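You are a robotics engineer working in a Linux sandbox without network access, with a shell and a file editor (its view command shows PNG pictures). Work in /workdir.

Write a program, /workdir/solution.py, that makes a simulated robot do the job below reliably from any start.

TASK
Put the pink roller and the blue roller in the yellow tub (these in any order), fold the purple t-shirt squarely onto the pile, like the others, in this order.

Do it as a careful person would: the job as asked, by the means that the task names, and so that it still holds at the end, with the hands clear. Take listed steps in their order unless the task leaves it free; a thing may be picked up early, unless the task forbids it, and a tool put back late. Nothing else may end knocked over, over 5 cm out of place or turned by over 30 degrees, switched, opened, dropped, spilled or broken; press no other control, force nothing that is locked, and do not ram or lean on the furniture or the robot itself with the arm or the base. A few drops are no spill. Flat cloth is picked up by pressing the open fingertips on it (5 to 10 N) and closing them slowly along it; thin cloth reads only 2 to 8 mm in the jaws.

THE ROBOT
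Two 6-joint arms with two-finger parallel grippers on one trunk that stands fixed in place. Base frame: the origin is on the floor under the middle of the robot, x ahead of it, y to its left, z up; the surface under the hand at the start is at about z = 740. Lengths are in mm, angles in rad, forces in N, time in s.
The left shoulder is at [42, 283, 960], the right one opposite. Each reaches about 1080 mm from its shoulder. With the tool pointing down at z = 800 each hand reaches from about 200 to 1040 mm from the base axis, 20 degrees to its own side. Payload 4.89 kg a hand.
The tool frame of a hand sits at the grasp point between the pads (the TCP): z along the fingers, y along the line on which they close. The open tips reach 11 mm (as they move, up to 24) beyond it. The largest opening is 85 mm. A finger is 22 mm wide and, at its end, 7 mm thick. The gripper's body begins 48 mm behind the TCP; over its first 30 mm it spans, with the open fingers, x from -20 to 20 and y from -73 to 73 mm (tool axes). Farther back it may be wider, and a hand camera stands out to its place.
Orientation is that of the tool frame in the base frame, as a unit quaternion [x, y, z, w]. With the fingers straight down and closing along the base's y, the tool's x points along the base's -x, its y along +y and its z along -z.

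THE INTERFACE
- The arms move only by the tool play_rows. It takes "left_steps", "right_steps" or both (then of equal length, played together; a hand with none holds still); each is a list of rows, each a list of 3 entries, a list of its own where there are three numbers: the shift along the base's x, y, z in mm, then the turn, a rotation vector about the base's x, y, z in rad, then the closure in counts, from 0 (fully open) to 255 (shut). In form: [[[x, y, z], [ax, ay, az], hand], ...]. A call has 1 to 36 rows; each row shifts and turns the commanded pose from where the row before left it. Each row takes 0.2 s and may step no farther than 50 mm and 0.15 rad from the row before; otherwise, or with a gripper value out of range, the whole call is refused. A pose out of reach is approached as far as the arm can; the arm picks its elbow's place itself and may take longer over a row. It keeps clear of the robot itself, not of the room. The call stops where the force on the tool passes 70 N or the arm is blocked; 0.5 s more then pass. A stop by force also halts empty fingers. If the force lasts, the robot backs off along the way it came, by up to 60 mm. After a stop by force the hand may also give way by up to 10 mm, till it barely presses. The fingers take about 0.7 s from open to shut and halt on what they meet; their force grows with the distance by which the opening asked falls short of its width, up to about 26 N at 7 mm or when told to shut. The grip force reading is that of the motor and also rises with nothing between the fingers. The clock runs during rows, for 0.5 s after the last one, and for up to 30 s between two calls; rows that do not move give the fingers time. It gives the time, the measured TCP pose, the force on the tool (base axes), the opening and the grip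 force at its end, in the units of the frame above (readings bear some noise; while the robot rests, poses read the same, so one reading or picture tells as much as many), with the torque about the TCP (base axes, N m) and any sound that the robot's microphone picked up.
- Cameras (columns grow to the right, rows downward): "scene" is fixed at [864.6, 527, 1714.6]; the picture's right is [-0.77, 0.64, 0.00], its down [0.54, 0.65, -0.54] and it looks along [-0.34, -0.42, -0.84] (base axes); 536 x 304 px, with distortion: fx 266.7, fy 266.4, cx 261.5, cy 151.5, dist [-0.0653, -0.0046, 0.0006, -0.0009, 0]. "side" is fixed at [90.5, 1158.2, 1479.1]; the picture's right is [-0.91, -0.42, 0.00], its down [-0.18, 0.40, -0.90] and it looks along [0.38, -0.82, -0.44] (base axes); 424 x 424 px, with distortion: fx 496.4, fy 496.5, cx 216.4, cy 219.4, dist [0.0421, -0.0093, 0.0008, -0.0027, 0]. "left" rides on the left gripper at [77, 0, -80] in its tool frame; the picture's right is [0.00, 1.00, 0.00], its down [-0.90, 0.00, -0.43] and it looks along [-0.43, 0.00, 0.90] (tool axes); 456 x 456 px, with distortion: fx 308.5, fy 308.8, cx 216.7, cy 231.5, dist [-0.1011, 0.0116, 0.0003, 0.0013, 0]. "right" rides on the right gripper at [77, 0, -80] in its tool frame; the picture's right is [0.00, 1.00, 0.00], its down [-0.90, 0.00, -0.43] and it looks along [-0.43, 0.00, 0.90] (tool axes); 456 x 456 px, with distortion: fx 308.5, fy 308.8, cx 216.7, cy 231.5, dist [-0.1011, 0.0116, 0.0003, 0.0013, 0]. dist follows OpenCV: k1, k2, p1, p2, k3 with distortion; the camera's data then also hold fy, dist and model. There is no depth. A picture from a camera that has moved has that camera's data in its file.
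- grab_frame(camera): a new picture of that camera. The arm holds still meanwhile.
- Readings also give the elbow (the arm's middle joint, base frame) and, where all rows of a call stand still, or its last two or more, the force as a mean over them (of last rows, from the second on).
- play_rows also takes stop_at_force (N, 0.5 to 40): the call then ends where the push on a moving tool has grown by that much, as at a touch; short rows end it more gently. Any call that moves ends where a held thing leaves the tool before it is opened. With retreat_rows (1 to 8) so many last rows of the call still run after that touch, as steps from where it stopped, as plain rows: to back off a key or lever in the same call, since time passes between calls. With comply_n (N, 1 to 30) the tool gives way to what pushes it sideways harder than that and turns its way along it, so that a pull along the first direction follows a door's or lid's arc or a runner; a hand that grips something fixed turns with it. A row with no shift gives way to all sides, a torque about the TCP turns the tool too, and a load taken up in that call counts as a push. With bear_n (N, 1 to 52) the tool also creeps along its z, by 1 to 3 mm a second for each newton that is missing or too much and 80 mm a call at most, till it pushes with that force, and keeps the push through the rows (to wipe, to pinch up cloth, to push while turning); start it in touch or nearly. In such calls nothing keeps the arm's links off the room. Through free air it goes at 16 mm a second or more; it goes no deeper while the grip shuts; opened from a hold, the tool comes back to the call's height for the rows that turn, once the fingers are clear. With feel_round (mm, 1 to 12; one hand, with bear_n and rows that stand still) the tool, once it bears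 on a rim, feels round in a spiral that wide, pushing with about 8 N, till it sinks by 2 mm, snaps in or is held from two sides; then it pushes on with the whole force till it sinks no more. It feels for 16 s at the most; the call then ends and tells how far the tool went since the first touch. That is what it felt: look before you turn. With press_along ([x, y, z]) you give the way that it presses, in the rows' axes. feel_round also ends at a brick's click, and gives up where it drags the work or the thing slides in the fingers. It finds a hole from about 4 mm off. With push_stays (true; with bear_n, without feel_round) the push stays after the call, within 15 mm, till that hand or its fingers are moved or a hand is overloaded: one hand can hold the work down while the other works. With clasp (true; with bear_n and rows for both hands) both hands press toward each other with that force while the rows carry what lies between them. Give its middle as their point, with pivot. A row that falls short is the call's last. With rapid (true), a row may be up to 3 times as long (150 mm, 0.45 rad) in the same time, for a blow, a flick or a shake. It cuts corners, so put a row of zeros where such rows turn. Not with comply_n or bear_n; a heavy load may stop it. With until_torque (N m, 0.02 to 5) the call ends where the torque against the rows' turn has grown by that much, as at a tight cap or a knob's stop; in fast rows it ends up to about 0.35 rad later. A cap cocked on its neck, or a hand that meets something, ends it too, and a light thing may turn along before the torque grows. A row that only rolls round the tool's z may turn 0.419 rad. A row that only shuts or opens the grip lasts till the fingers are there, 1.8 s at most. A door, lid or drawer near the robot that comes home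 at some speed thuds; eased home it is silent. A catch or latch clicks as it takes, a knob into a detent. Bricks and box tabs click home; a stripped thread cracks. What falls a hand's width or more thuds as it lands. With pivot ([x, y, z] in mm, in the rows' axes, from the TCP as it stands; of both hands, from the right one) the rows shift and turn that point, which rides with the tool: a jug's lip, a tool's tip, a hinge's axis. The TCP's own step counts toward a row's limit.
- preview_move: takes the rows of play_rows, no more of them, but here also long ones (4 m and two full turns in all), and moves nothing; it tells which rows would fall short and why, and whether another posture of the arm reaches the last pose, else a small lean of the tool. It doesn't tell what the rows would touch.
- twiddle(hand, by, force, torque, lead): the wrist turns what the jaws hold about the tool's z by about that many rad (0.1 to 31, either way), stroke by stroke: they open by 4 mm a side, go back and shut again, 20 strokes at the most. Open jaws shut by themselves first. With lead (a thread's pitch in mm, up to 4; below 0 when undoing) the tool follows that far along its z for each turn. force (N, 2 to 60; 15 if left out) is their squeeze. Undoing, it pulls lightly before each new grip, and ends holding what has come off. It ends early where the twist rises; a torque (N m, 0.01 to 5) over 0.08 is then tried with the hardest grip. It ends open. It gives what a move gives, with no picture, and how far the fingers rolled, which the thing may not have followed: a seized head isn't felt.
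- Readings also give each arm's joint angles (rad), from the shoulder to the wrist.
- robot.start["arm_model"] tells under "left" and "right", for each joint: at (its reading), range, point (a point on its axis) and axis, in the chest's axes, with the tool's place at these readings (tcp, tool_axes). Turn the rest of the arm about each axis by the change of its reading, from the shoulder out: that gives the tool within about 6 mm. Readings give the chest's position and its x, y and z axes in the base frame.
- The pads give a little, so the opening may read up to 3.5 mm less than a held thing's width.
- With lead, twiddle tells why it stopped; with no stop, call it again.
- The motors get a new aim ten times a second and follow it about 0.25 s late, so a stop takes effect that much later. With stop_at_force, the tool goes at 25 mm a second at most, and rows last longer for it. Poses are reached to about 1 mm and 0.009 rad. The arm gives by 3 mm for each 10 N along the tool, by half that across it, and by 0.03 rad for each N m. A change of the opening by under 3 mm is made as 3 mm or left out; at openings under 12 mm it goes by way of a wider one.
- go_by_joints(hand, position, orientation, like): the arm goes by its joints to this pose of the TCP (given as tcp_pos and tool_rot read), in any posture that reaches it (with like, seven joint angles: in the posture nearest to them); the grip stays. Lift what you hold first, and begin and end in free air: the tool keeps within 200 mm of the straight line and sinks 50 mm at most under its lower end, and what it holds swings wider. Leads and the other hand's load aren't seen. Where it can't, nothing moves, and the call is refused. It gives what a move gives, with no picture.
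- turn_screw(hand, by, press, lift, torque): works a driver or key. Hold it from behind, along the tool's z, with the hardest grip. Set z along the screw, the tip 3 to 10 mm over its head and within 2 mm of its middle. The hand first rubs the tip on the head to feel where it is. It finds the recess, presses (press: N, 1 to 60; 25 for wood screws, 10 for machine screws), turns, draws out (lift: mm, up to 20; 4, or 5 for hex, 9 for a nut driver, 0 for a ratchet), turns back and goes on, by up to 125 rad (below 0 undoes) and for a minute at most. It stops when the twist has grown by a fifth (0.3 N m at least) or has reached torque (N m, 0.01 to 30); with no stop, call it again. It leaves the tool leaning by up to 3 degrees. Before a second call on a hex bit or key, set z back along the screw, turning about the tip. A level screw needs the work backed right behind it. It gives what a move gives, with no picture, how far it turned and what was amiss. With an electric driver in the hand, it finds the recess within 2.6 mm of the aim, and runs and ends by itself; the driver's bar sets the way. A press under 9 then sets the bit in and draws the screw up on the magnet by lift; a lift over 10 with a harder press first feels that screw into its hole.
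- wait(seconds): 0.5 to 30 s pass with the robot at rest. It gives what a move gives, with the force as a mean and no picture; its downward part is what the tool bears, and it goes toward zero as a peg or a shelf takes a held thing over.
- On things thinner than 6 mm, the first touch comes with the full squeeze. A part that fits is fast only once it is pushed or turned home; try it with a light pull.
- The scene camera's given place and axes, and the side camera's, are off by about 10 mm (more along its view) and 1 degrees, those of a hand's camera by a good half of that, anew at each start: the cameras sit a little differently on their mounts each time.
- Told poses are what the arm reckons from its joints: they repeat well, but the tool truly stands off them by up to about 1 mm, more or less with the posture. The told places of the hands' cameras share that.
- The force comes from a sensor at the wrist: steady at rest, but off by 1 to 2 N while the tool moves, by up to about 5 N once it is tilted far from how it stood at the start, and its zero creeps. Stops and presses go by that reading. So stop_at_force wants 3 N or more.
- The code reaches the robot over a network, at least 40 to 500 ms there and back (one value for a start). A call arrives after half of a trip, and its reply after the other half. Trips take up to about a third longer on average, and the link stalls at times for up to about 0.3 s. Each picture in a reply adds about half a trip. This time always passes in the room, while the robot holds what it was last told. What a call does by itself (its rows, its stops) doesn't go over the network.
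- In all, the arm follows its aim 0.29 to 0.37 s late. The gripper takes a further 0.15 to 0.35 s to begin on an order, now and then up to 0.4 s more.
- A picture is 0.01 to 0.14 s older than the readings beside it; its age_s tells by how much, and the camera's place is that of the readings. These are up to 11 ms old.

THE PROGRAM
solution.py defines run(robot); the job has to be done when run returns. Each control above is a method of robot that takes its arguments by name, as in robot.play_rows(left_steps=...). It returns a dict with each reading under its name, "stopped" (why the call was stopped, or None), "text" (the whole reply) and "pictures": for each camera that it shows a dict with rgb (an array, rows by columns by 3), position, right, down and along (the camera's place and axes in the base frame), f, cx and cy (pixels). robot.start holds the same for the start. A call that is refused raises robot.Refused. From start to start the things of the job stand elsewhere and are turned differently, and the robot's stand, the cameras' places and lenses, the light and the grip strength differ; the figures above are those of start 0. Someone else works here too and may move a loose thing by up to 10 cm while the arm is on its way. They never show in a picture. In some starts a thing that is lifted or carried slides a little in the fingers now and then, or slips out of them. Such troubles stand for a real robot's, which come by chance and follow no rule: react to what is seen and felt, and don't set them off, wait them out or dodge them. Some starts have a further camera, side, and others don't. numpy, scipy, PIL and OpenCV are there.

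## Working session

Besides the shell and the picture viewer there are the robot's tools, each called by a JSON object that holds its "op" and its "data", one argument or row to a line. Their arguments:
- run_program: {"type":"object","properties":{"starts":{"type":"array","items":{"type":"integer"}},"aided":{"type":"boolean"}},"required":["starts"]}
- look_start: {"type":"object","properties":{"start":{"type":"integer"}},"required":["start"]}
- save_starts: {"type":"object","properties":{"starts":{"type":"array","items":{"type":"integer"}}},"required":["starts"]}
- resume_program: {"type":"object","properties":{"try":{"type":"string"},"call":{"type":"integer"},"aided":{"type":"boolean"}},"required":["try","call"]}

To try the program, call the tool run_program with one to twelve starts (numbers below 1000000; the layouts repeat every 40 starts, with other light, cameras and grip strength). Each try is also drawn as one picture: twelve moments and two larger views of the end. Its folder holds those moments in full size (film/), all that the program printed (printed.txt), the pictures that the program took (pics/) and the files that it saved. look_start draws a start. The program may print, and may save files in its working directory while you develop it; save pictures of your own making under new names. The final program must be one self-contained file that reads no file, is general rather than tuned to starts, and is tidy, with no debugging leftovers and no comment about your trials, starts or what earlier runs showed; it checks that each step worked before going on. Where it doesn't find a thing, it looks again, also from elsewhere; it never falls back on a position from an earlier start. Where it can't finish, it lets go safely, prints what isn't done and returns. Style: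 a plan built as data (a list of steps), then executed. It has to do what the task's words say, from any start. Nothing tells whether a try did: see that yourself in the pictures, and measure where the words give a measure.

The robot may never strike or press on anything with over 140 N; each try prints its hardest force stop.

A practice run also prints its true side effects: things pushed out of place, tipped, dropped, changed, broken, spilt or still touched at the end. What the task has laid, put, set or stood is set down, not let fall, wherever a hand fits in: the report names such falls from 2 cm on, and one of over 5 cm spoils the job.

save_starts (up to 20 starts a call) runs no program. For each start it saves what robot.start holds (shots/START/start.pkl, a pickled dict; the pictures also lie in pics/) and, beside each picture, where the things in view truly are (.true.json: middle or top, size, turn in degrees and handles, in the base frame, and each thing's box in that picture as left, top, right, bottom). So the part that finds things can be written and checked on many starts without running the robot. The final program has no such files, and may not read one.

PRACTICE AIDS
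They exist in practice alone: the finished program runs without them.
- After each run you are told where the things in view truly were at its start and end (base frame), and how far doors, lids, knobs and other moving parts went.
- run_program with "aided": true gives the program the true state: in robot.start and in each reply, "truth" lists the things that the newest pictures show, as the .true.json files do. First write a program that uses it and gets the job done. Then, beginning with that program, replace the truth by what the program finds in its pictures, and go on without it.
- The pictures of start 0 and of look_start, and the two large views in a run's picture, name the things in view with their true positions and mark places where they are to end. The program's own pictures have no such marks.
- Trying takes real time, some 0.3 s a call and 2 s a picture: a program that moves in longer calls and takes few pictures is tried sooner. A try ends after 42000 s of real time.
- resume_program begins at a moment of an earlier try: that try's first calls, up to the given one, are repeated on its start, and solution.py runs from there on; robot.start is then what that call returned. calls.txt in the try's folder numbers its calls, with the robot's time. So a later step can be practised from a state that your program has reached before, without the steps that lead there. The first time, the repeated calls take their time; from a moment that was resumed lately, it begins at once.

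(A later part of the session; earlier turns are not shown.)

View /workdir/v/ov0.png

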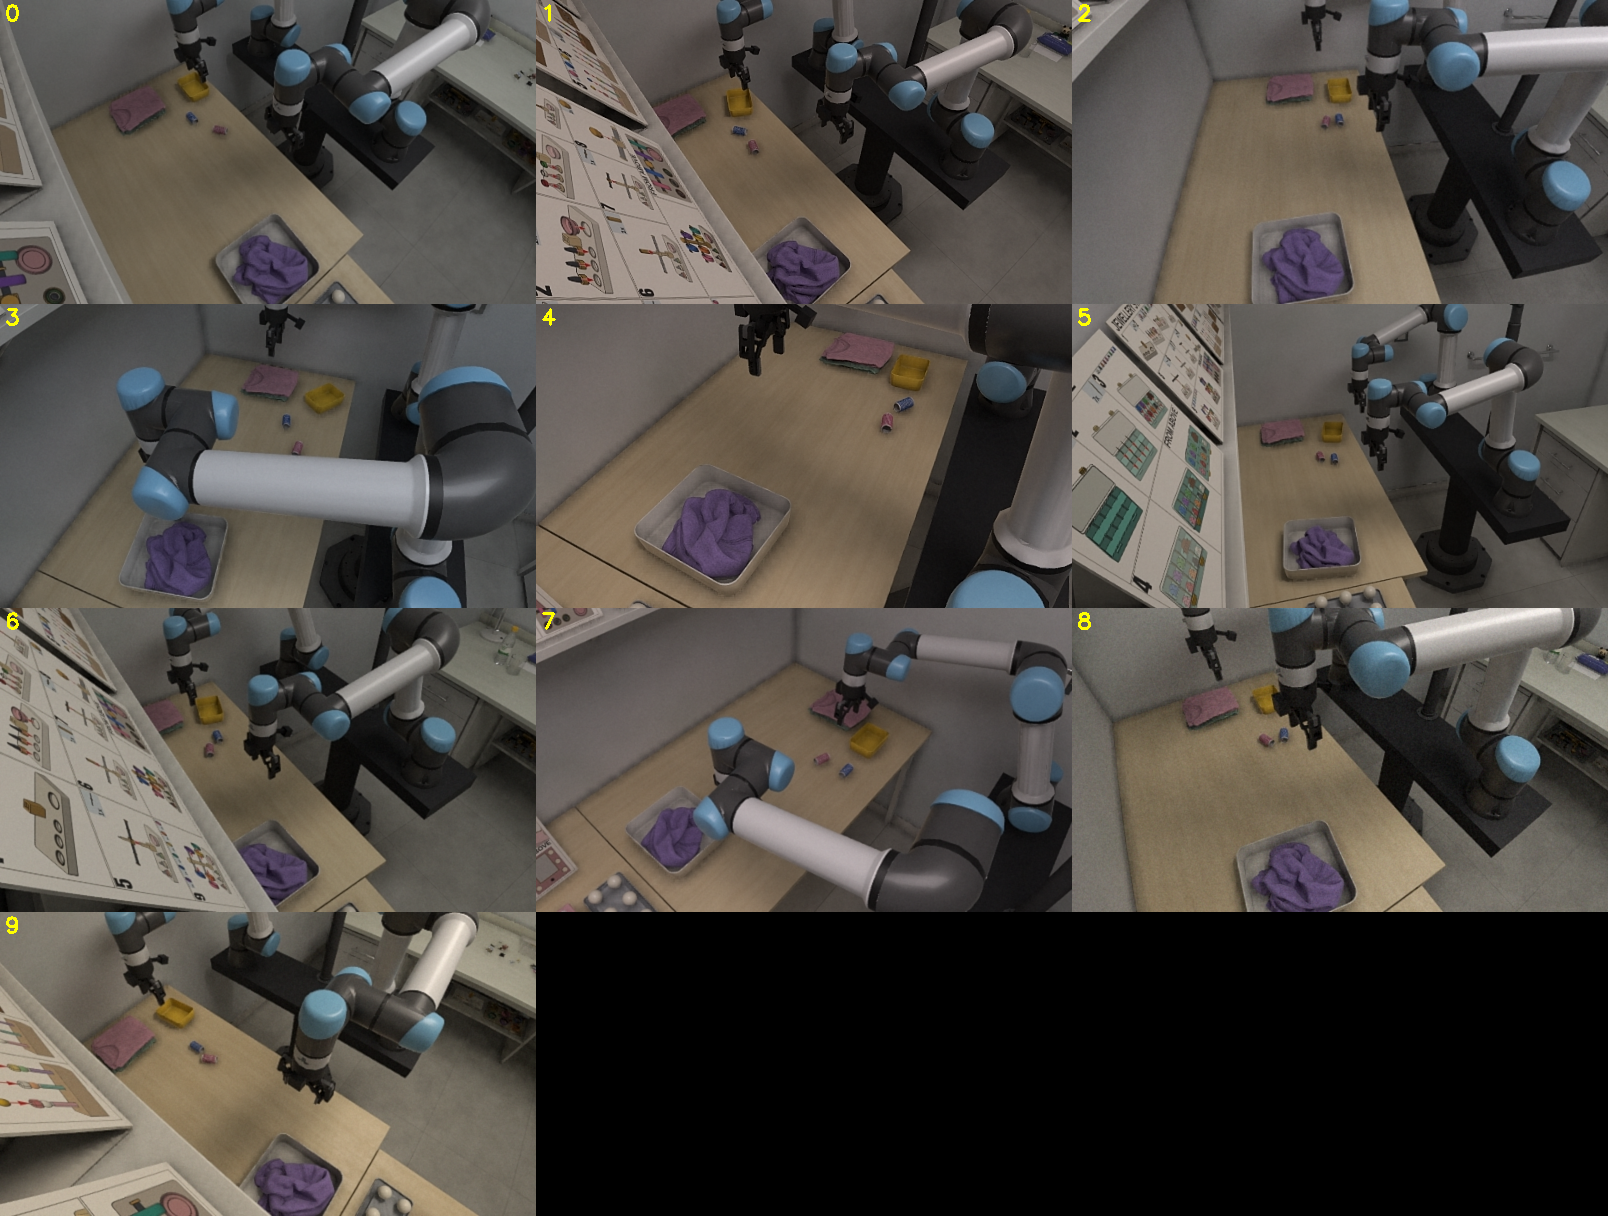

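View /workdir/v/ov2.png

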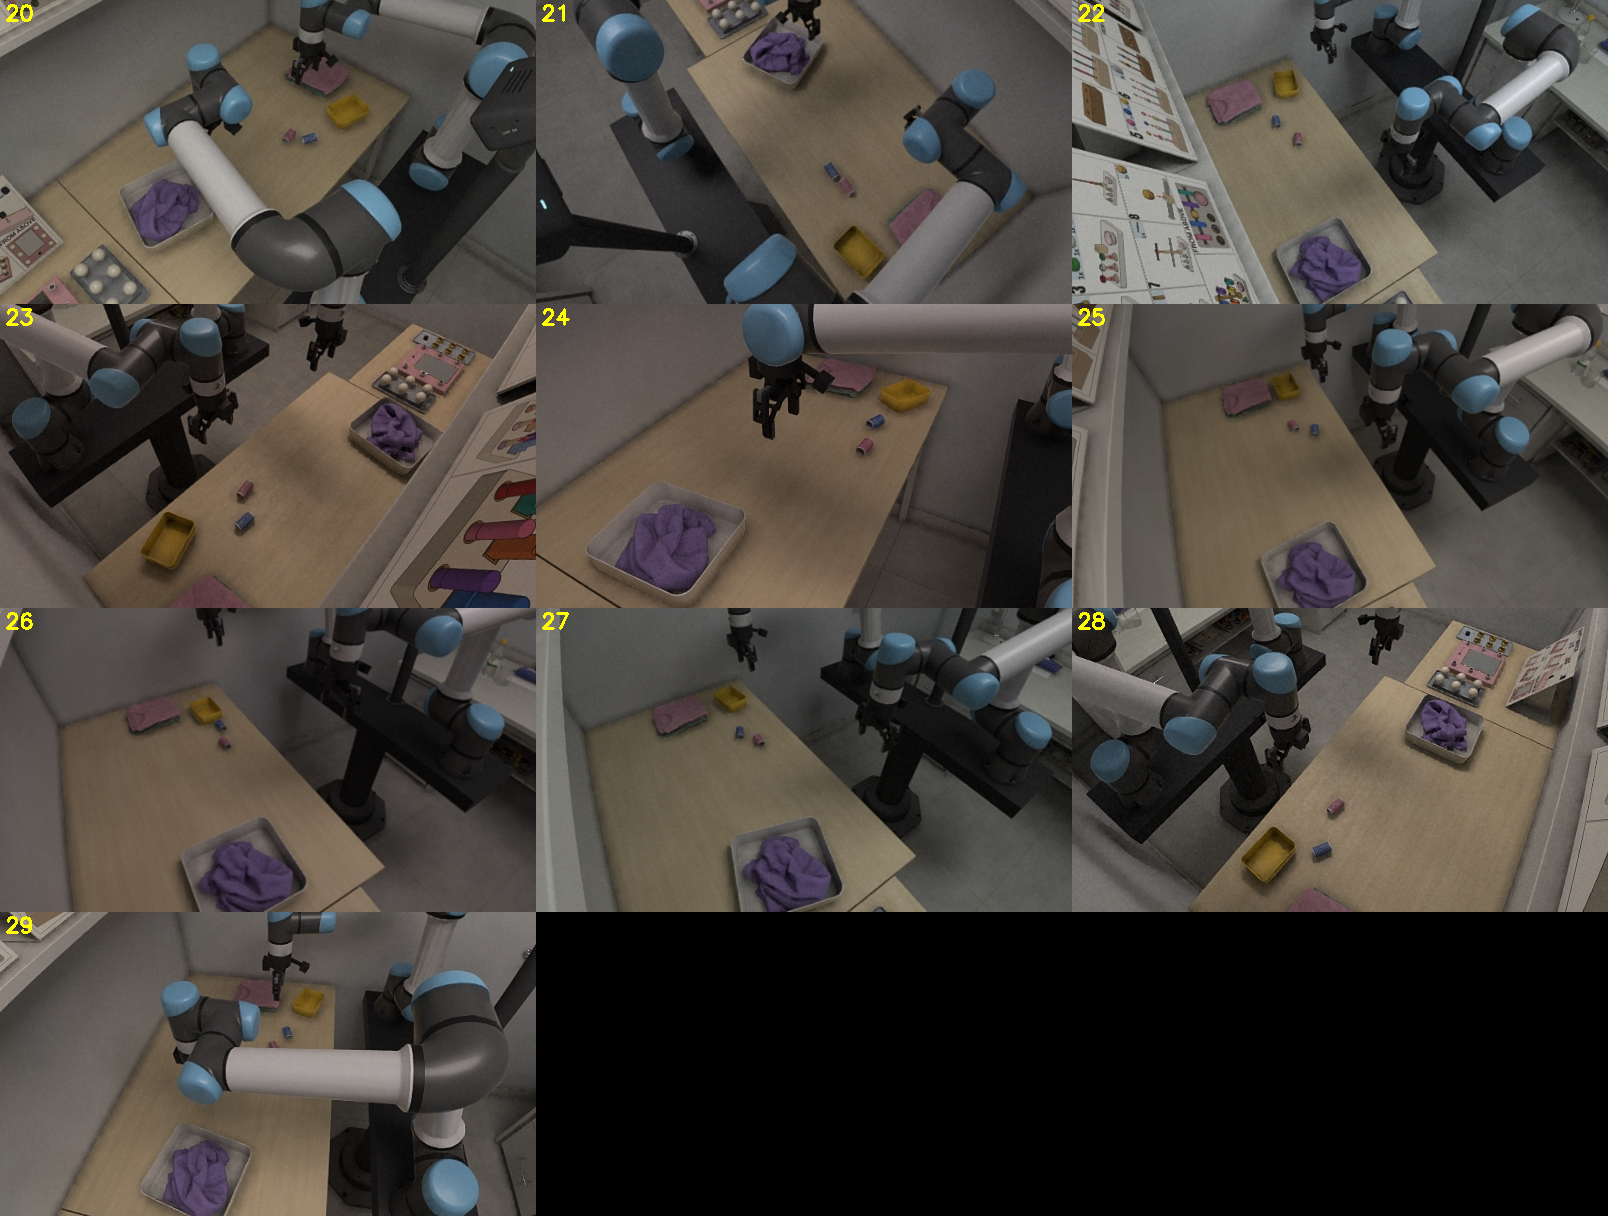

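```bash
cd /workdir; python3 - <<'E'
import json,numpy as np,pickle
for s in range(40):
    t=json.load(open(f'shots/{s}/pics/000_scene.true.json'))
    d=pickle.load(open(f'shots/{s}/start.pkl','rb'))
    for th in t['things']:
        if 'purple' in th['name']:
            c=np.array(th['centre']);o=np.array(th['own_corners'])-c
            print(s,o[:,:].astype(int).tolist(),(np.array(th['neck'])-c).astype(int),th['top_z'],[ (k[0],v['rgb'].shape[:2],v['f']) for k,v in d['pictures'].items() if k in('scene','left')])
t=json.load(open(f'shots/2/pics/000_scene.true.json'))
for th in t['things']: print(th)
E
```

```text
0 [[91, -65, -24], [-66, -85, -24], [-23, -57, -11], [77, 29, -25]] [-75  21 -25] 822.0 [('s', (304, 536), 266.7), ('l', (456, 456), 308.5)]
1 [[99, -52, -24], [-55, -92, -24], [-16, -59, -11], [72, 39, -25]] [-78  11 -25] 822.0 [('s', (304, 536), 353.1), ('l', (456, 456), 308.5)]
2 [[95, -59, -24], [-60, -89, -24], [-19, -59, -11], [75, 34, -25]] [-76  16 -25] 822.0 [('s', (304, 536), 284.7), ('l', (456, 456), 308.5)]
3 [[102, -44, -24], [-47, -97, -24], [-12, -61, -11], [69, 44, -25]] [-79   5 -25] 822.0 [('s', (304, 536), 311.4), ('l', (456, 456), 308.5)]
4 [[90, -67, -24], [-68, -83, -24], [-25, -56, -11], [78, 27, -25]] [-74  23 -25] 822.0 [('s', (304, 536), 400.3), ('l', (456, 456), 308.5)]
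5 [[83, -75, -24], [-75, -77, -24], [-30, -54, -11], [80, 20, -25]] [-72  29 -25] 822.0 [('s', (304, 536), 400.3), ('l', (456, 456), 308.5)]
6 [[97, -56, -24], [-57, -91, -24], [-17, -59, -11], [74, 36, -25]] [-77  14 -25] 822.0 [('s', (304, 536), 361.4), ('l', (456, 456), 308.5)]
7 [[94, -60, -24], [-62, -88, -24], [-20, -58, -11], [75, 33, -25]] [-77  17 -25] 822.0 [('s', (304, 536), 400.3), ('l', (456, 456), 308.5)]
8 [[82, -77, -24], [-77, -76, -24], [-31, -54, -11], [80, 18, -25]] [-72  30 -25] 823.0 [('s', (304, 536), 280.6), ('l', (456, 456), 308.5)]
9 [[96, -58, -24], [-59, -90, -24], [-19, -59, -11], [75, 35, -25]] [-76  15 -25] 822.0 [('s', (304, 536), 277.9), ('l', (456, 456), 308.5)]
10 [[93, -62, -24], [-63, -86, -24], [-21, -57, -11], [76, 32, -25]] [-76  19 -25] 822.0 [('s', (304, 536), 385.8), ('l', (456, 456), 308.5)]
11 [[101, -48, -24], [-50, -94, -24], [-13, -60, -11], [71, 42, -25]] [-78   8 -25] 822.0 [('s', (304, 536), 400.3), ('l', (456, 456), 308.5)]
12 [[66, -90, -24], [-90, -60, -24], [-40, -47, -11], [82, 3, -25]] [-65  44 -25] 823.0 [('s', (304, 536), 385.3), ('l', (456, 456), 308.5)]
13 [[80, -78, -24], [-79, -73, -24], [-32, -53, -11], [81, 16, -25]] [-71  33 -25] 823.0 [('s', (304, 536), 266.8), ('l', (456, 456), 308.5)]
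14 [[100, -50, -24], [-52, -94, -24], [-15, -60, -11], [72, 40, -25]] [-78   9 -25] 822.0 [('s', (304, 536), 400.3), ('l', (456, 456), 308.5)]
15 [[103, -44, -24], [-46, -97, -24], [-11, -61, -11], [69, 44, -25]] [-78   4 -25] 822.0 [('s', (304, 536), 400.3), ('l', (456, 456), 308.5)]
16 [[93, -62, -24], [-64, -87, -24], [-22, -58, -11], [75, 31, -25]] [-77  18 -25] 822.0 [('s', (304, 536), 287.4), ('l', (456, 456), 308.5)]
17 [[105, -39, -24], [-42, -99, -24], [-8, -61, -11], [67, 48, -25]] [-78   1 -25] 822.0 [('s', (304, 536), 296.3), ('l', (456, 456), 308.5)]
18 [[88, -70, -24], [-70, -81, -24], [-26, -56, -11], [79, 24, -25]] [-74  25 -25] 822.0 [('s', (304, 536), 382.7), ('l', (456, 456), 308.5)]
19 [[95, -59, -24], [-60, -89, -24], [-19, -59, -11], [75, 33, -25]] [-76  16 -25] 822.0 [('s', (304, 536), 278.9), ('l', (456, 456), 308.5)]
20 [[71, -86, -24], [-86, -65, -24], [-38, -49, -11], [81, 8, -25]] [-68  39 -25] 823.0 [('s', (304, 536), 400.3), ('l', (456, 456), 308.5)]
21 [[110, -17, -24], [-22, -105, -24], [4, -61, -11], [56, 60, -25]] [-77 -14 -25] 822.0 [('s', (304, 536), 314.6), ('l', (456, 456), 308.5)]
22 [[92, -64, -24], [-65, -86, -24], [-23, -57, -11], [76, 30, -25]] [-76  20 -25] 822.0 [('s', (304, 536), 339.2), ('l', (456, 456), 308.5)]
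23 [[86, -71, -24], [-72, -80, -24], [-28, -55, -11], [79, 23, -25]] [-74  26 -25] 822.0 [('s', (304, 536), 323.6), ('l', (456, 456), 308.5)]
24 [[97, -56, -24], [-58, -91, -24], [-18, -59, -11], [74, 36, -25]] [-77  13 -25] 822.0 [('s', (304, 536), 400.3), ('l', (456, 456), 308.5)]
25 [[97, -55, -24], [-57, -90, -24], [-17, -59, -11], [74, 37, -25]] [-77  14 -25] 822.0 [('s', (304, 536), 267.6), ('l', (456, 456), 308.5)]
26 [[91, -64, -24], [-66, -84, -24], [-24, -57, -11], [77, 29, -25]] [-76  21 -25] 822.0 [('s', (304, 536), 284.2), ('l', (456, 456), 308.5)]
27 [[70, -87, -24], [-87, -64, -24], [-38, -49, -11], [82, 7, -25]] [-67  40 -25] 823.0 [('s', (304, 536), 279.2), ('l', (456, 456), 308.5)]
28 [[95, -59, -24], [-61, -89, -24], [-20, -59, -11], [74, 34, -25]] [-77  16 -25] 822.0 [('s', (304, 536), 306.6), ('l', (456, 456), 308.5)]
29 [[79, -79, -24], [-79, -73, -24], [-33, -53, -11], [80, 16, -25]] [-71  33 -25] 823.0 [('s', (304, 536), 295.0), ('l', (456, 456), 308.5)]
30 [[91, -65, -24], [-67, -84, -24], [-24, -57, -11], [77, 28, -25]] [-76  21 -25] 822.0 [('s', (304, 536), 400.3), ('l', (456, 456), 308.5)]
31 [[106, -35, -24], [-38, -101, -24], [-6, -62, -11], [64, 50, -25]] [-79  -3 -25] 822.0 [('s', (304, 536), 281.4), ('l', (456, 456), 308.5)]
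32 [[90, -65, -24], [-67, -85, -24], [-24, -57, -11], [76, 29, -25]] [-76  21 -25] 822.0 [('s', (304, 536), 271.5), ('l', (456, 456), 308.5)]
33 [[88, -70, -24], [-70, -81, -24], [-26, -56, -11], [79, 24, -25]] [-74  25 -25] 822.0 [('s', (304, 536), 267.6), ('l', (456, 456), 308.5)]
34 [[95, -60, -24], [-61, -89, -24], [-20, -59, -11], [75, 33, -25]] [-77  16 -25] 822.0 [('s', (304, 536), 400.3), ('l', (456, 456), 308.5)]
35 [[100, -48, -24], [-51, -95, -24], [-14, -60, -11], [71, 41, -25]] [-78   8 -25] 822.0 [('s', (304, 536), 266.5), ('l', (456, 456), 308.5)]
36 [[103, -42, -24], [-45, -98, -24], [-10, -61, -11], [68, 46, -25]] [-79   2 -25] 822.0 [('s', (304, 536), 321.6), ('l', (456, 456), 308.5)]
37 [[92, -63, -24], [-64, -86, -24], [-22, -57, -11], [77, 30, -25]] [-75  20 -25] 822.0 [('s', (304, 536), 272.6), ('l', (456, 456), 308.5)]
38 [[96, -58, -24], [-59, -89, -24], [-19, -59, -11], [75, 35, -25]] [-77  15 -25] 822.0 [('s', (304, 536), 273.9), ('l', (456, 456), 308.5)]
39 [[110, -23, -24], [-26, -104, -24], [2, -61, -11], [59, 57, -25]] [-77 -11 -25] 822.0 [('s', (304, 536), 269.7), ('l', (456, 456), 308.5)]
{'name': 'pink roller', 'centre': [629.0, -197.0, 756.0], 'size': [33.0, 33.0, 60.0], 'yaw': 160.0, 'tilt': 90, 'foot_top_z': [740.0, 773.0], 'box': [249, 115, 259, 129]}
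{'name': 'roller tub', 'top': [536.0, -416.0, 744.0], 'size': [136.0, 96.0], 'yaw': -91.0}
{'name': 'blue roller', 'centre': [567.0, -205.0, 756.0], 'size': [33.0, 33.0, 60.0], 'yaw': 21.0, 'tilt': 90, 'foot_top_z': [740.0, 773.0], 'box': [263, 113, 272, 126]}
{'name': 'purple pyjama t-shirt', 'centre': [767.0, 433.0, 770.0], 'corners': [[653.0, 478.0, 776.0], [742.0, 307.0, 748.0], [884.0, 382.0, 756.0], [824.0, 531.0, 752.0]], 'top_z': 822.0, 'own_corners': [[862.0, 374.0, 746.0], [707.0, 344.0, 746.0], [748.0, 374.0, 759.0], [842.0, 467.0, 745.0]], 'lies_open': 0.22, 'neck': [691.0, 449.0, 745.0], 'box': [190, 228, 273, 304]}
{'name': 'yellow tub', 'centre': [536.0, -416.0, 765.0], 'size': [150.0, 110.0, 50.0], 'yaw': -91.0, 'tilt': 0, 'foot_top_z': [740.0, 790.0], 'box': [255, 78, 280, 103]}
{'name': 'folded pink t-shirt', 'centre': [778.0, -481.0, 771.0], 'size': [215.0, 244.0, 21.0], 'yaw': -89.0, 'tilt': 0, 'foot_top_z': [761.0, 781.0], 'box': [195, 73, 241, 102]}
{'name': 'folded green t-shirt', 'centre': [787.0, -476.0, 750.0], 'size': [215.0, 244.0, 21.0], 'yaw': -91.0, 'tilt': 0, 'foot_top_z': [738.0, 762.0], 'box': [194, 87, 240, 105]}
```

```bash
cd /workdir; mkdir -p dev; cat > solution.py <<'E'
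import numpy as np, time, cv2, pickle
from scipy.spatial.transform import Rotation as Rot
DOWN=Rot.from_quat([0,1,0,0])
def ori(yaw=0,pitch=0):
    return Rot.from_euler('z',yaw)*Rot.from_euler('y',pitch)*DOWN
class B:
    def __init__(s,robot):
        s.r=robot; s.last=robot.start; s.grip={'left':0,'right':0}
    def pose(s,h): return np.array(s.last[h+'_tcp_pos']),Rot.from_quat(s.last[h+'_tool_rot'])
    def move(s,tg,step=45,**kw):
        n=1;d={}
        for h,(p,R,g) in tg.items():
            p0,R0=s.pose(h); dp=np.array(p,float)-p0; dr=(R*R0.inv()).as_rotvec()
            d[h]=(dp,dr,g); n=max(n,int(np.ceil(np.linalg.norm(dp)/step)),int(np.ceil(np.linalg.norm(dr)/.14)))
        k=0
        while k<n:
            m=min(36,n-k)
            a={h+'_steps':[[(dp/n).tolist(),(dr/n).tolist(),g]]*m for h,(dp,dr,g) in d.items()}
            t=time.time()
            s.last=s.r.play_rows(**a,**kw); k+=m
            print('rows',m,'real',round(time.time()-t,1),list(s.last['pictures']),s.last['text'])
            if s.last['stopped']: break
        return s.last
def run(robot):
    b=B(robot)
    T={t['name']:t for t in robot.start['truth']}
    print(robot.start['truth'])
    pile=np.array([778,-481,781.])
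    sh=np.array(T['purple pyjama t-shirt']['centre'])
    p=0.4455
    b.move({'right':(pile+[-110,0,230],ori(0,p),0),'left':(sh+[-110,0,230],ori(0,p),0)})
    for c in('left','right'):
        t=time.time(); r=robot.grab_frame(camera=c); print('grab',time.time()-t,r.keys(),r['text'])
    b.move({'right':(pile+[-60,0,130],ori(0,0),0),'left':(sh+[-60,0,130],ori(0,0),0)})
    b.move({'right':([600,-250,1200],ori(0,-1.0),0),'left':([600,150,1200],ori(0,-1.0),0)})
    b.move({'right':([600,-250,1150],ori(0,0.2),0),'left':([600,150,1150],ori(0,0.2),0)})
    b.move({'left':(sh+[0,0,150],ori(0,0),0)})
    b.move({'left':(sh+[0,0,15],ori(0,0),0)},step=20)
    b.move({'left':(sh+[0,0,15],ori(0,0),255)})
    b.move({'left':(sh+[0,0,300],ori(0,0),255)},step=30)
    b.move({'left':([600,100,1300],ori(0,0),255)},step=30)
    print(b.last['truth'])
    for c in('side','scene'): robot.grab_frame(camera=c)
E
```

```text
(no output)
```

{"op": "run_program", "data": {
  "starts": [0],
  "aided": true
}}

```text
start 0: the program ran to its end; ended at 23 s after 13 calls; force stops 0; side effects: pyjama top is still touched; picture: runs/003_start0/film.png
truly, at the start (base frame, mm): pink roller middle [541.0, -128.0, 756.0], turned 36.0 degrees; roller tub top [494.0, -425.0, 744.0], turned -94.0 degrees; blue roller middle [603.0, -268.0, 756.0], turned -167.0 degrees; purple pyjama t-shirt middle [746.0, 463.0, 770.0], its own corners (two of the hem, then the upper outer ends) [[837.0, 398.0, 746.0], [680.0, 378.0, 746.0], [723.0, 406.0, 759.0], [823.0, 492.0, 745.0]], the middle of its top edge [671.0, 484.0, 745.0], 22% lying open; yellow tub middle [494.0, -425.0, 765.0], turned -94.0 degrees; white laundry basket middle [746.0, 444.0, 770.0], turned -2.0 degrees
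truly, at the end (base frame, mm): pink roller middle [541.0, -128.0, 756.0], turned 36.0 degrees; roller tub top [494.0, -425.0, 744.0], turned -94.0 degrees; blue roller middle [603.0, -268.0, 756.0], turned -167.0 degrees; purple pyjama t-shirt middle [604.0, 105.0, 1192.0], its own corners (two of the hem, then the upper outer ends) [[679.0, 73.0, 1088.0], [579.0, 99.0, 1116.0], [589.0, 80.0, 1211.0], [659.0, 126.0, 1025.0]], the middle of its top edge [516.0, 127.0, 1086.0], 13% lying open; yellow tub middle [494.0, -425.0, 765.0], turned -94.0 degrees
, 0.0], [0.0, 1.0, 0.0], [0.0, 0.0, 1.0]]
rows 10 real 36.9 [] t: 18.5
left_tcp_pos: [745.5, 463.1, 1069.7]
left_tool_rot: [0.002, 1.0, 0.001, 0.003]
left_ft_force: [0.6, -0.1, -1.8]
left_wrist_torque: [0.01, 0.08, 0.01]
left_opening: 10.1
left_gripper_force: 24.8
left_joint angles: [-0.26, 0.442, 0.0, 1.213, 1.66, 1.571, -0.262]
left_elbow: [237.9, 460.0, 1343.9]
right_tcp_pos: [600.3, -250.1, 1150.0]
right_tool_rot: [0.0, 0.995, 0.0, -0.097]
right_ft_force: [-0.7, -0.4, -0.7]
right_wrist_torque: [0.03, -0.06, 0.0]
right_opening: 85.1
right_gripper_force: 0.1
right_joint angles: [0.061, 0.255, 0.0, 1.223, 1.286, 1.559, 0.059]
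right_elbow: [167.1, -407.0, 1371.1]
left joints allow a turn about the tool's z of: [2.793, -3.316]
chest position: [0.0, 0.0, 960.2]
chest axes: [[1.0, 0.0, 0.0], [0.0, 1.0, 0.0], [0.0, 0.0, 1.0]]
rows 16 real 46.7 [] t: 22.4
left_tcp_pos: [600.0, 99.8, 1300.1]
left_tool_rot: [0.001, 1.0, -0.001, 0.001]
left_ft_force: [0.8, 0.2, -1.2]
left_wrist_torque: [-0.02, 0.12, 0.0]
left_opening: 10.1
left_gripper_force: 24.9
left_joint angles: [0.319, 0.415, 0.0, 0.642, 1.059, 1.571, 0.318]
left_elbow: [220.0, 360.1, 1348.9]
right_tcp_pos: [600.3, -250.2, 1150.0]
right_tool_rot: [0.0, 0.995, 0.0, -0.097]
right_ft_force: [-1.0, -0.6, -1.0]
right_wrist_torque: [0.06, -0.09, -0.03]
right_opening: 85.1
right_gripper_force: 0.1
right_joint angles: [0.061, 0.255, 0.0, 1.223, 1.286, 1.56, 0.059]
right_elbow: [167.1, -407.0, 1371.1]
left joints allow a turn about the tool's z of: [3.316, -2.618]
chest position: [0.0, 0.0, 960.2]
chest axes: [[1.0, 0.0, 0.0], [0.0, 1.0, 0.0], [0.0, 0.0, 1.0]]
[{'name': 'pink roller', 'centre': [541.0, -128.0, 756.0], 'size': [33.0, 33.0, 60.0], 'yaw': 36.0, 'tilt': 90, 'foot_top_z': [740.0, 773.0]}, {'name': 'roller tub', 'top': [494.0, -425.0, 744.0], 'size': [136.0, 96.0], 'yaw': -94.0}, {'name': 'blue roller', 'centre': [603.0, -268.0, 756.0], 'size': [33.0, 33.0, 60.0], 'yaw': -167.0, 'tilt': 90, 'foot_top_z': [740.0, 773.0]}, {'name': 'purple pyjama t-shirt', 'centre': [601.0, 99.0, 1193.0], 'corners': [[502.0, 124.0, 1221.0], [672.0, 24.0, 1160.0], [715.0, 73.0, 1133.0], [613.0, 176.0, 1041.0]], 'top_z': 1317.0, 'own_corners': [[678.0, 58.0, 1090.0], [578.0, 95.0, 1116.0], [589.0, 78.0, 1212.0], [648.0, 95.0, 1025.0]], 'lies_open': 0.12, 'neck': [511.0, 123.0, 1087.0]}, {'name': 'yellow tub', 'centre': [494.0, -425.0, 765.0], 'size': [150.0, 110.0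, 50.0], 'yaw': -94.0, 'tilt': 0, 'foot_top_z': [740.0, 790.0]}]
```

```bash
cd /workdir; ls -R runs/003_start0; cat runs/003_start0/calls.txt; grep -a -E "^rows|^grab" runs/003_start0/printed.txt; head -c 5000 runs/003_start0/printed.txt
```

```text
runs/003_start0:
calls.txt
film
film.png
pics
printed.txt
solution.py

runs/003_start0/film:
00_0s.png
01_0s.png
02_7s.png
03_7s.png
04_12s.png
05_12s.png
06_18s.png
07_18s.png
08_23s.png
09_23s.png
10_23s.png
11_23s.png

runs/003_start0/pics:
000_left.json
000_left.png
000_right.json
000_right.png
000_scene.json
000_scene.png
000_side.json
000_side.png
002_left.json
002_left.png
003_right.json
003_right.png
015_side.json
015_side.png
016_scene.json
016_scene.png
1 2.3 s play_rows
2 2.4 s grab_frame
3 2.5 s grab_frame
4 4.0 s play_rows
5 6.8 s play_rows
6 9.3 s play_rows
7 12.0 s play_rows
8 14.1 s play_rows
9 15.7 s play_rows
10 18.5 s play_rows
11 22.4 s play_rows
12 22.5 s grab_frame
13 22.6 s grab_frame
rows 7 real 1.4 [] t: 2.3
grab 0.47510743141174316 dict_keys(['stopped', 'text', 'taken', 'truth', 'pictures']) taken
grab 0.3805718421936035 dict_keys(['stopped', 'text', 'taken', 'truth', 'pictures']) taken
rows 4 real 1.0 [] t: 4.0
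rows 10 real 1.6 [] t: 6.8
rows 9 real 1.6 [] t: 9.3
rows 10 real 1.6 [] t: 12.0
rows 7 real 6.5 [] t: 14.1
rows 1 real 16.3 [] t: 15.7
rows 10 real 36.9 [] t: 18.5
rows 16 real 46.7 [] t: 22.4
[{'name': 'pink roller', 'centre': [541.0, -128.0, 756.0], 'size': [33.0, 33.0, 60.0], 'yaw': 36.0, 'tilt': 90, 'foot_top_z': [740.0, 773.0]}, {'name': 'roller tub', 'top': [494.0, -425.0, 744.0], 'size': [136.0, 96.0], 'yaw': -94.0}, {'name': 'blue roller', 'centre': [603.0, -268.0, 756.0], 'size': [33.0, 33.0, 60.0], 'yaw': -167.0, 'tilt': 90, 'foot_top_z': [740.0, 773.0]}, {'name': 'purple pyjama t-shirt', 'centre': [746.0, 463.0, 770.0], 'corners': [[635.0, 515.0, 776.0], [713.0, 339.0, 748.0], [859.0, 405.0, 756.0], [809.0, 557.0, 752.0]], 'top_z': 822.0, 'own_corners': [[837.0, 398.0, 746.0], [680.0, 378.0, 746.0], [723.0, 406.0, 759.0], [823.0, 492.0, 745.0]], 'lies_open': 0.22, 'neck': [671.0, 484.0, 745.0]}, {'name': 'yellow tub', 'centre': [494.0, -425.0, 765.0], 'size': [150.0, 110.0, 50.0], 'yaw': -94.0, 'tilt': 0, 'foot_top_z': [740.0, 790.0]}, {'name': 'white laundry basket', 'centre': [746.0, 444.0, 770.0], 'size': [270.0, 250.0, 60.0], 'yaw': -2.0, 'tilt': 0, 'foot_top_z': [740.0, 800.0]}]
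rows 7 real 1.4 [] t: 2.3
left_tcp_pos: [635.9, 463.1, 1000.3]
left_tool_rot: [0.0, 0.975, -0.002, -0.222]
left_ft_force: [-0.3, 1.5, -1.9]
left_wrist_torque: [-0.19, 0.04, 0.12]
left_opening: 85.1
left_gripper_force: 0.1
left_joint angles: [-0.262, 0.475, 0.0, 1.295, 1.333, 1.681, -0.237]
left_elbow: [249.1, 463.9, 1338.0]
right_tcp_pos: [667.9, -481.2, 1010.6]
right_tool_rot: [0.001, 0.975, 0.0, -0.223]
right_ft_force: [-1.0, -1.1, -1.5]
right_wrist_torque: [0.07, 0.02, -0.07]
right_opening: 85.1
right_gripper_force: 0.0
right_joint angles: [-0.274, 0.555, 0.0, 1.145, 1.265, 1.689, -0.246]
right_elbow: [276.9, -474.1, 1320.9]
left joints allow a turn about the tool's z of: [2.793, -3.142]
right joints allow a turn about the tool's z of: [3.316, -2.793]
chest position: [0.1, 0.0, 960.2]
chest axes: [[1.0, -0.0001, 0.0], [0.0001, 1.0, 0.0], [0.0, 0.0, 1.0]]
grab 0.47510743141174316 dict_keys(['stopped', 'text', 'taken', 'truth', 'pictures']) taken
grab 0.3805718421936035 dict_keys(['stopped', 'text', 'taken', 'truth', 'pictures']) taken
rows 4 real 1.0 [] t: 4.0
left_tcp_pos: [685.9, 462.6, 900.6]
left_tool_rot: [-0.001, 1.0, 0.001, -0.002]
left_ft_force: [0.5, 0.3, -0.6]
left_wrist_torque: [-0.04, 0.07, -0.01]
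left_opening: 85.1
left_gripper_force: 0.1
left_joint angles: [-0.283, 0.433, 0.0, 1.682, 2.112, 1.574, -0.281]
left_elbow: [233.0, 463.2, 1346.0]
right_tcp_pos: [717.1, -480.7, 912.8]
right_tool_rot: [0.0, 1.0, -0.001, 0.0]
right_ft_force: [0.0, 0.1, 0.2]
right_wrist_torque: [-0.02, 0.0, 0.01]
right_opening: 85.1
right_gripper_force: 0.1
right_joint angles: [-0.297, 0.485, 0.0, 1.566, 2.053, 1.573, -0.297]
right_elbow: [252.0, -470.8, 1336.0]
left joints allow a turn about the tool's z of: [2.793, -3.316]
right joints allow a turn about the tool's z of: [3.316, -2.618]
chest position: [-0.1, 0.0, 960.2]
chest axes: [[1.0, 0.0, 0.0001], [0.0, 1.0, 0.0], [-0.0001, 0.0, 1.0]]
rows 10 real 1.6 [] t: 6.8
left_tcp_pos: [599.7, 149.9, 1199.1]
left_tool_rot: [-0.003, 0.877, 0.001, 0.48]
left_ft_force: [1.8, -3.4, 0.9]
left_wrist_torque: [0.25, 0.28, 0.36]
left_opening: 85.1
left_gripper_force: 0.1
left_joint angles: [0.363, -0.031, 0.0, 1.962, 2.901, 1.88, 0.208]
left_elbow: [45.1, 418.0, 1384.9]
right_tcp_pos: [600.2, -250.1, 1198.7]
right_tool_rot: [0.0, 0.877, 0.001, 0.48]
right_ft_force: [2.5, 2.6, 1.0]
right_wrist_torque: [-0.17, 0.17, -0.34]
right_opening: 85.1
right_gripper_force: 0.1
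right_joint angles: [0.103, -0.166, 0.0, 2.087, 2.922, 1.655, 0.054]
right_elbow: [-11.0, -420.1, 1379.1]
left joints allow a turn about the tool's z of: [3.142, -2.793]
right joints allow a turn about the tool's z of: [2.967, -2.967]
chest position: [0.0, 0.0, 960.2]
chest axes: [[1.0, -0.0001, 0.0], [0.0001, 1.0, 0.0], [0.0, 0.0, 1.0]]
rows 9 real 1.6 [] t: 9.3
left_tcp_pos: [599.3, 150.6, 1149.6]
left_tool_rot: [0.002, 0.995, -0.003, -0.098]
left_ft_force: [-1.0, 0.6, -1.5]
left_wrist_torque: [-0.09, -0.1, 0.04]
left_opening: 85.1
left_gripper_force: 0.0
left_joint angles: [0.22, 0.342, 0.0, 1.11, 1.265, 1.524, 0.211]
left_elbow: [198.0, 382.0, 1360.0]
right_tcp_pos: [600.2, -250.0, 1150.4]
right_tool_rot: [-0.001, 0.995, 0.0, -0.097]
right_ft_force: [-0.5, -0.1, -0.3]
right_wrist_torque: [-0.03, -0.05, 0.0]
right_opening: 85.1
right_gripper_force: 0.1
right_joint angles: [0.061, 0.255, 0.0, 1.223, 1.286, 1.559, 0.059]
right_elbow: [167.1, -406.0, 1370.8]
left joints allow a turn about the tool's z of: [3.142, -2.793]
right joints allow a turn about the tool's z of: [2.967, -2.967]
chest position: [0.1, 0.0, 960.2]
chest axes: [[1.0, 0.0, 0.0], [0.0, 1.0, 0.0], [0.0, 0.0, 1.0]]
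rows 10 real 1.6 [] t: 12.0
left_tcp_pos: [747.1, 462.6, 918.7]
left_tool_rot: [0.001, 1.0, 0.001, 0.0]
left_ft_force: [0.4, -1.0, -1.2]
left_wrist_torque: [0.12, 0.03, -0.01]
left_opening: 85.1
left_gripper_force: 0.1
left_joint angles: [-0.258, 0.541, 0.0, 1.461, 2.002, 1.573, -0.26]
left_elbow: [273.0, 469.1, 1324.0]
right_tcp_pos: [600.3,
```

View /workdir/runs/003_start0/film.png

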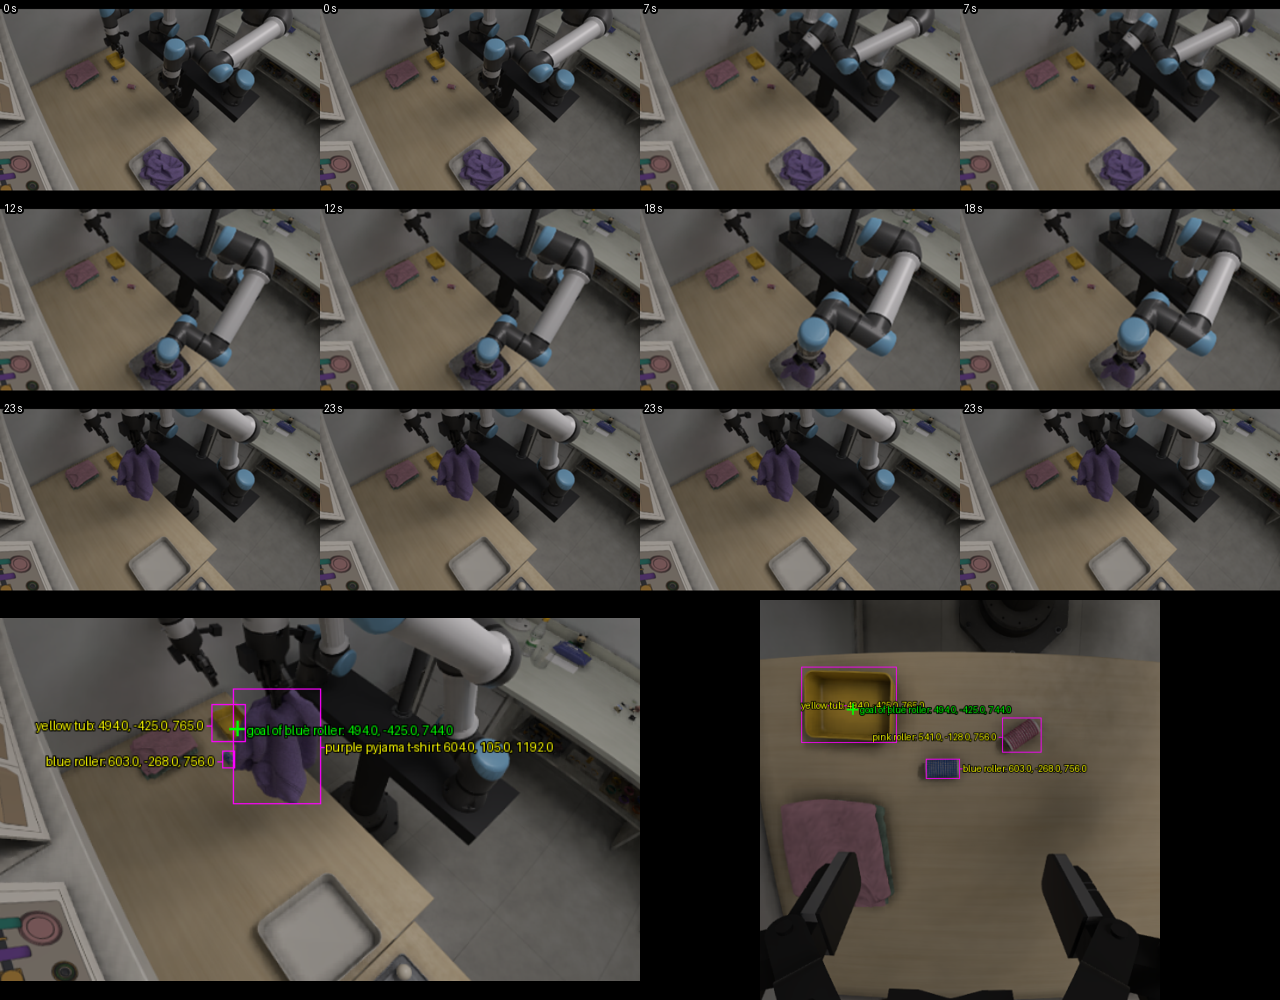

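```bash
cd /workdir; python3 - <<'E'
import cv2,numpy as np
p='runs/003_start0/pics/'
a=[cv2.resize(cv2.imread(p+f),None,fx=2,fy=2,interpolation=cv2.INTER_CUBIC) for f in('002_left.png','003_right.png')]
cv2.imwrite('v/a.png',np.clip(np.hstack(a)*1.5,0,255).astype('uint8'))
a=[cv2.resize(cv2.imread(p+f),None,fx=2,fy=2,interpolation=cv2.INTER_CUBIC) for f in('015_side.png',)]
cv2.imwrite('v/b.png',np.clip(np.hstack(a)*1.5,0,255).astype('uint8'))
E
```

```text
(no output)
```

View /workdir/v/a.png

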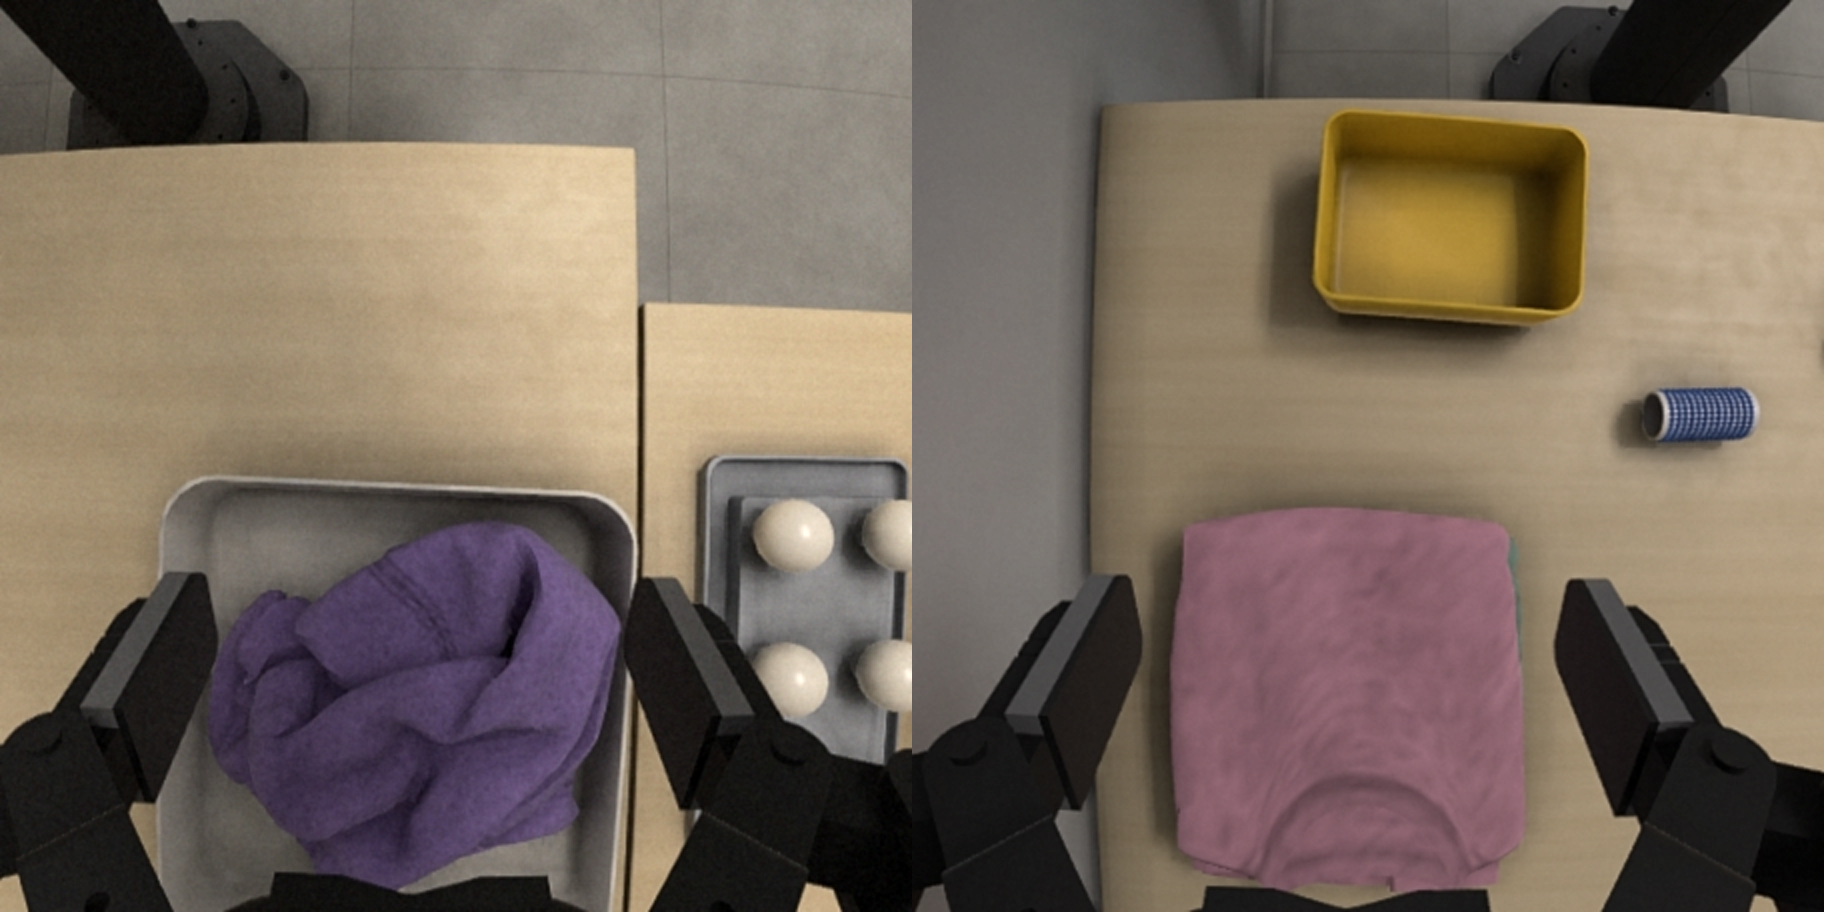

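View /workdir/v/b.png

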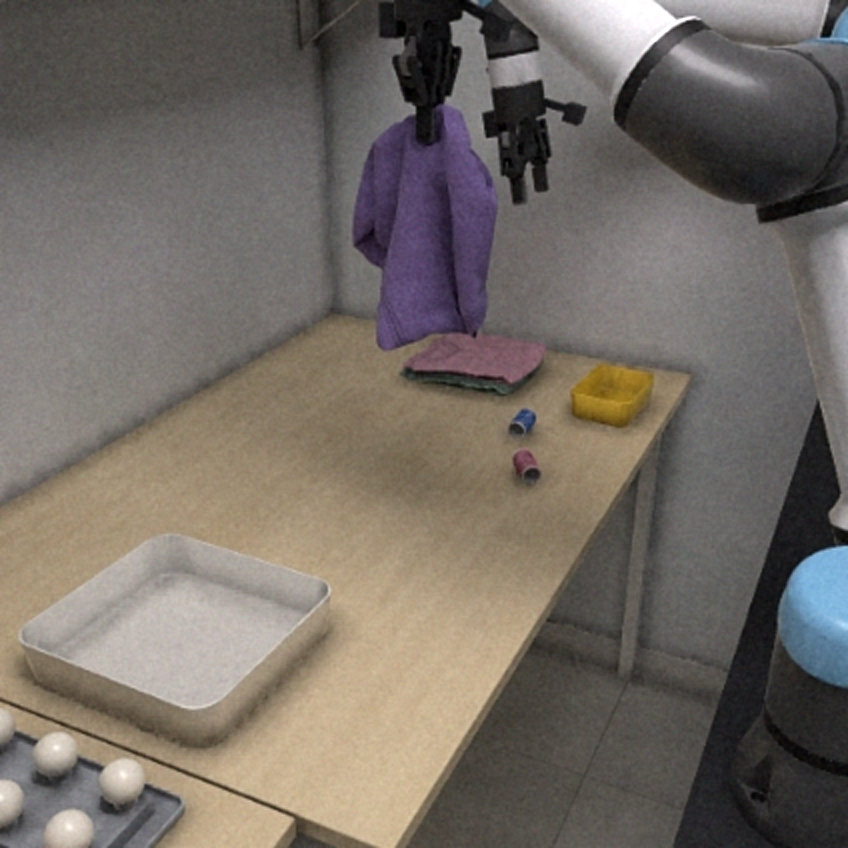

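```bash
cd /workdir; cat > dev/cam.py <<'E'
import json,cv2,numpy as np
def load(path):
    d=json.load(open(path+'.json'))
    d={k:(np.array(v) if isinstance(v,list) else v) for k,v in d.items()}
    d['rgb']=cv2.imread(path+'.png')[:,:,::-1].copy()
    return d
def K(c): return np.array([[c['f'],0,c['cx']],[0,c['fy'],c['cy']],[0,0,1]])
def rays(c,px):
    n=cv2.undistortPoints(np.array(px,float).reshape(-1,1,2),K(c),np.array(c['dist'],float)).reshape(-1,2)
    return n[:,:1]*c['right']+n[:,1:]*c['down']+c['along']
def onz(c,px,z):
    r=rays(c,px); return c['position']+r*((z-c['position'][2])/r[:,2:])
def onx(c,px,x):
    r=rays(c,px); return c['position']+r*((x-c['position'][0])/r[:,:1])
def tri(cs,pxs):
    A=np.zeros((3,3));b=np.zeros(3)
    for c,p in zip(cs,pxs):
        r=rays(c,[p])[0];r/=np.linalg.norm(r);M=np.eye(3)-np.outer(r,r);A+=M;b+=M@c['position']
    return np.linalg.solve(A,b)
E
python3 - <<'E'
import sys;sys.path.insert(0,'dev')
from cam import *
np.set_printoptions(suppress=True,precision=0)
p='runs/003_start0/pics/'
c=load(p+'003_right');print(onz(c,[[(1103-912)/2,105/2],[(1800-912)/2,120/2],[(1095-912)/2,700/2]],740))
c=load(p+'002_left');print(onz(c,[[634/2,150/2],[0,155/2]],740))
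c=load(p+'015_side');print(onz(c,[[335/2,313/2],[692/2,375/2],[0,503/2]],740)); print(onx(c,[[303/2,47/2],[303/2,0]],1200))
c=load('shots/2/pics/000_scene');print(onz(c,[[1213-1072,78],[1152-1072,303]],740))
E
```

```text
[[ 400. -639.  740.]
 [ 401. -178.  740.]
 [ 781. -640.  740.]]
[[408. 585. 740.]
 [402. 181. 740.]]
[[1219. -729.  740.]
 [ 394. -698.  740.]
 [1226.  248.  740.]]
[[1200. -626. 1316.]
 [1200. -636. 1398.]]
[[1176. -681.  740.]
 [1171.  466.  740.]]
```

{"op": "look_start", "data": {
  "start": 23
}}

```text
t: 0.0
left_tcp_pos: [597.3, 298.0, 1067.3]
left_tool_rot: [0.0, 1.0, 0.0, 0.001]
left_ft_force: [0.0, 0.0, 0.0]
left_wrist_torque: [0.0, 0.0, 0.0]
left_opening: 85.1
left_gripper_force: 0.1
left_joint angles: [-0.023, 0.115, 0.0, 1.642, 1.759, 1.571, -0.023]
left_elbow: [108.9, 413.8, 1382.1]
right_tcp_pos: [550.0, -107.7, 1048.3]
right_tool_rot: [0.001, 1.0, 0.0, 0.0]
right_ft_force: [0.0, 0.0, 0.0]
right_wrist_torque: [0.0, 0.0, 0.0]
right_opening: 85.1
right_gripper_force: 0.1
right_joint angles: [0.335, 0.197, 0.0, 1.595, 1.792, 1.571, 0.335]
right_elbow: [135.9, -386.0, 1377.1]
chest position: [0.1, -0.1, 960.0]
chest axes: [[1.0, 0.0, 0.0], [0.0, 1.0, 0.0], [0.0, 0.0, 1.0]]
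pictures: runs/004_start23/pics/000_scene.png, runs/004_start23/pics/000_right.png, runs/004_start23/pics/000_left.png, runs/004_start23/pics/000_side.png
```

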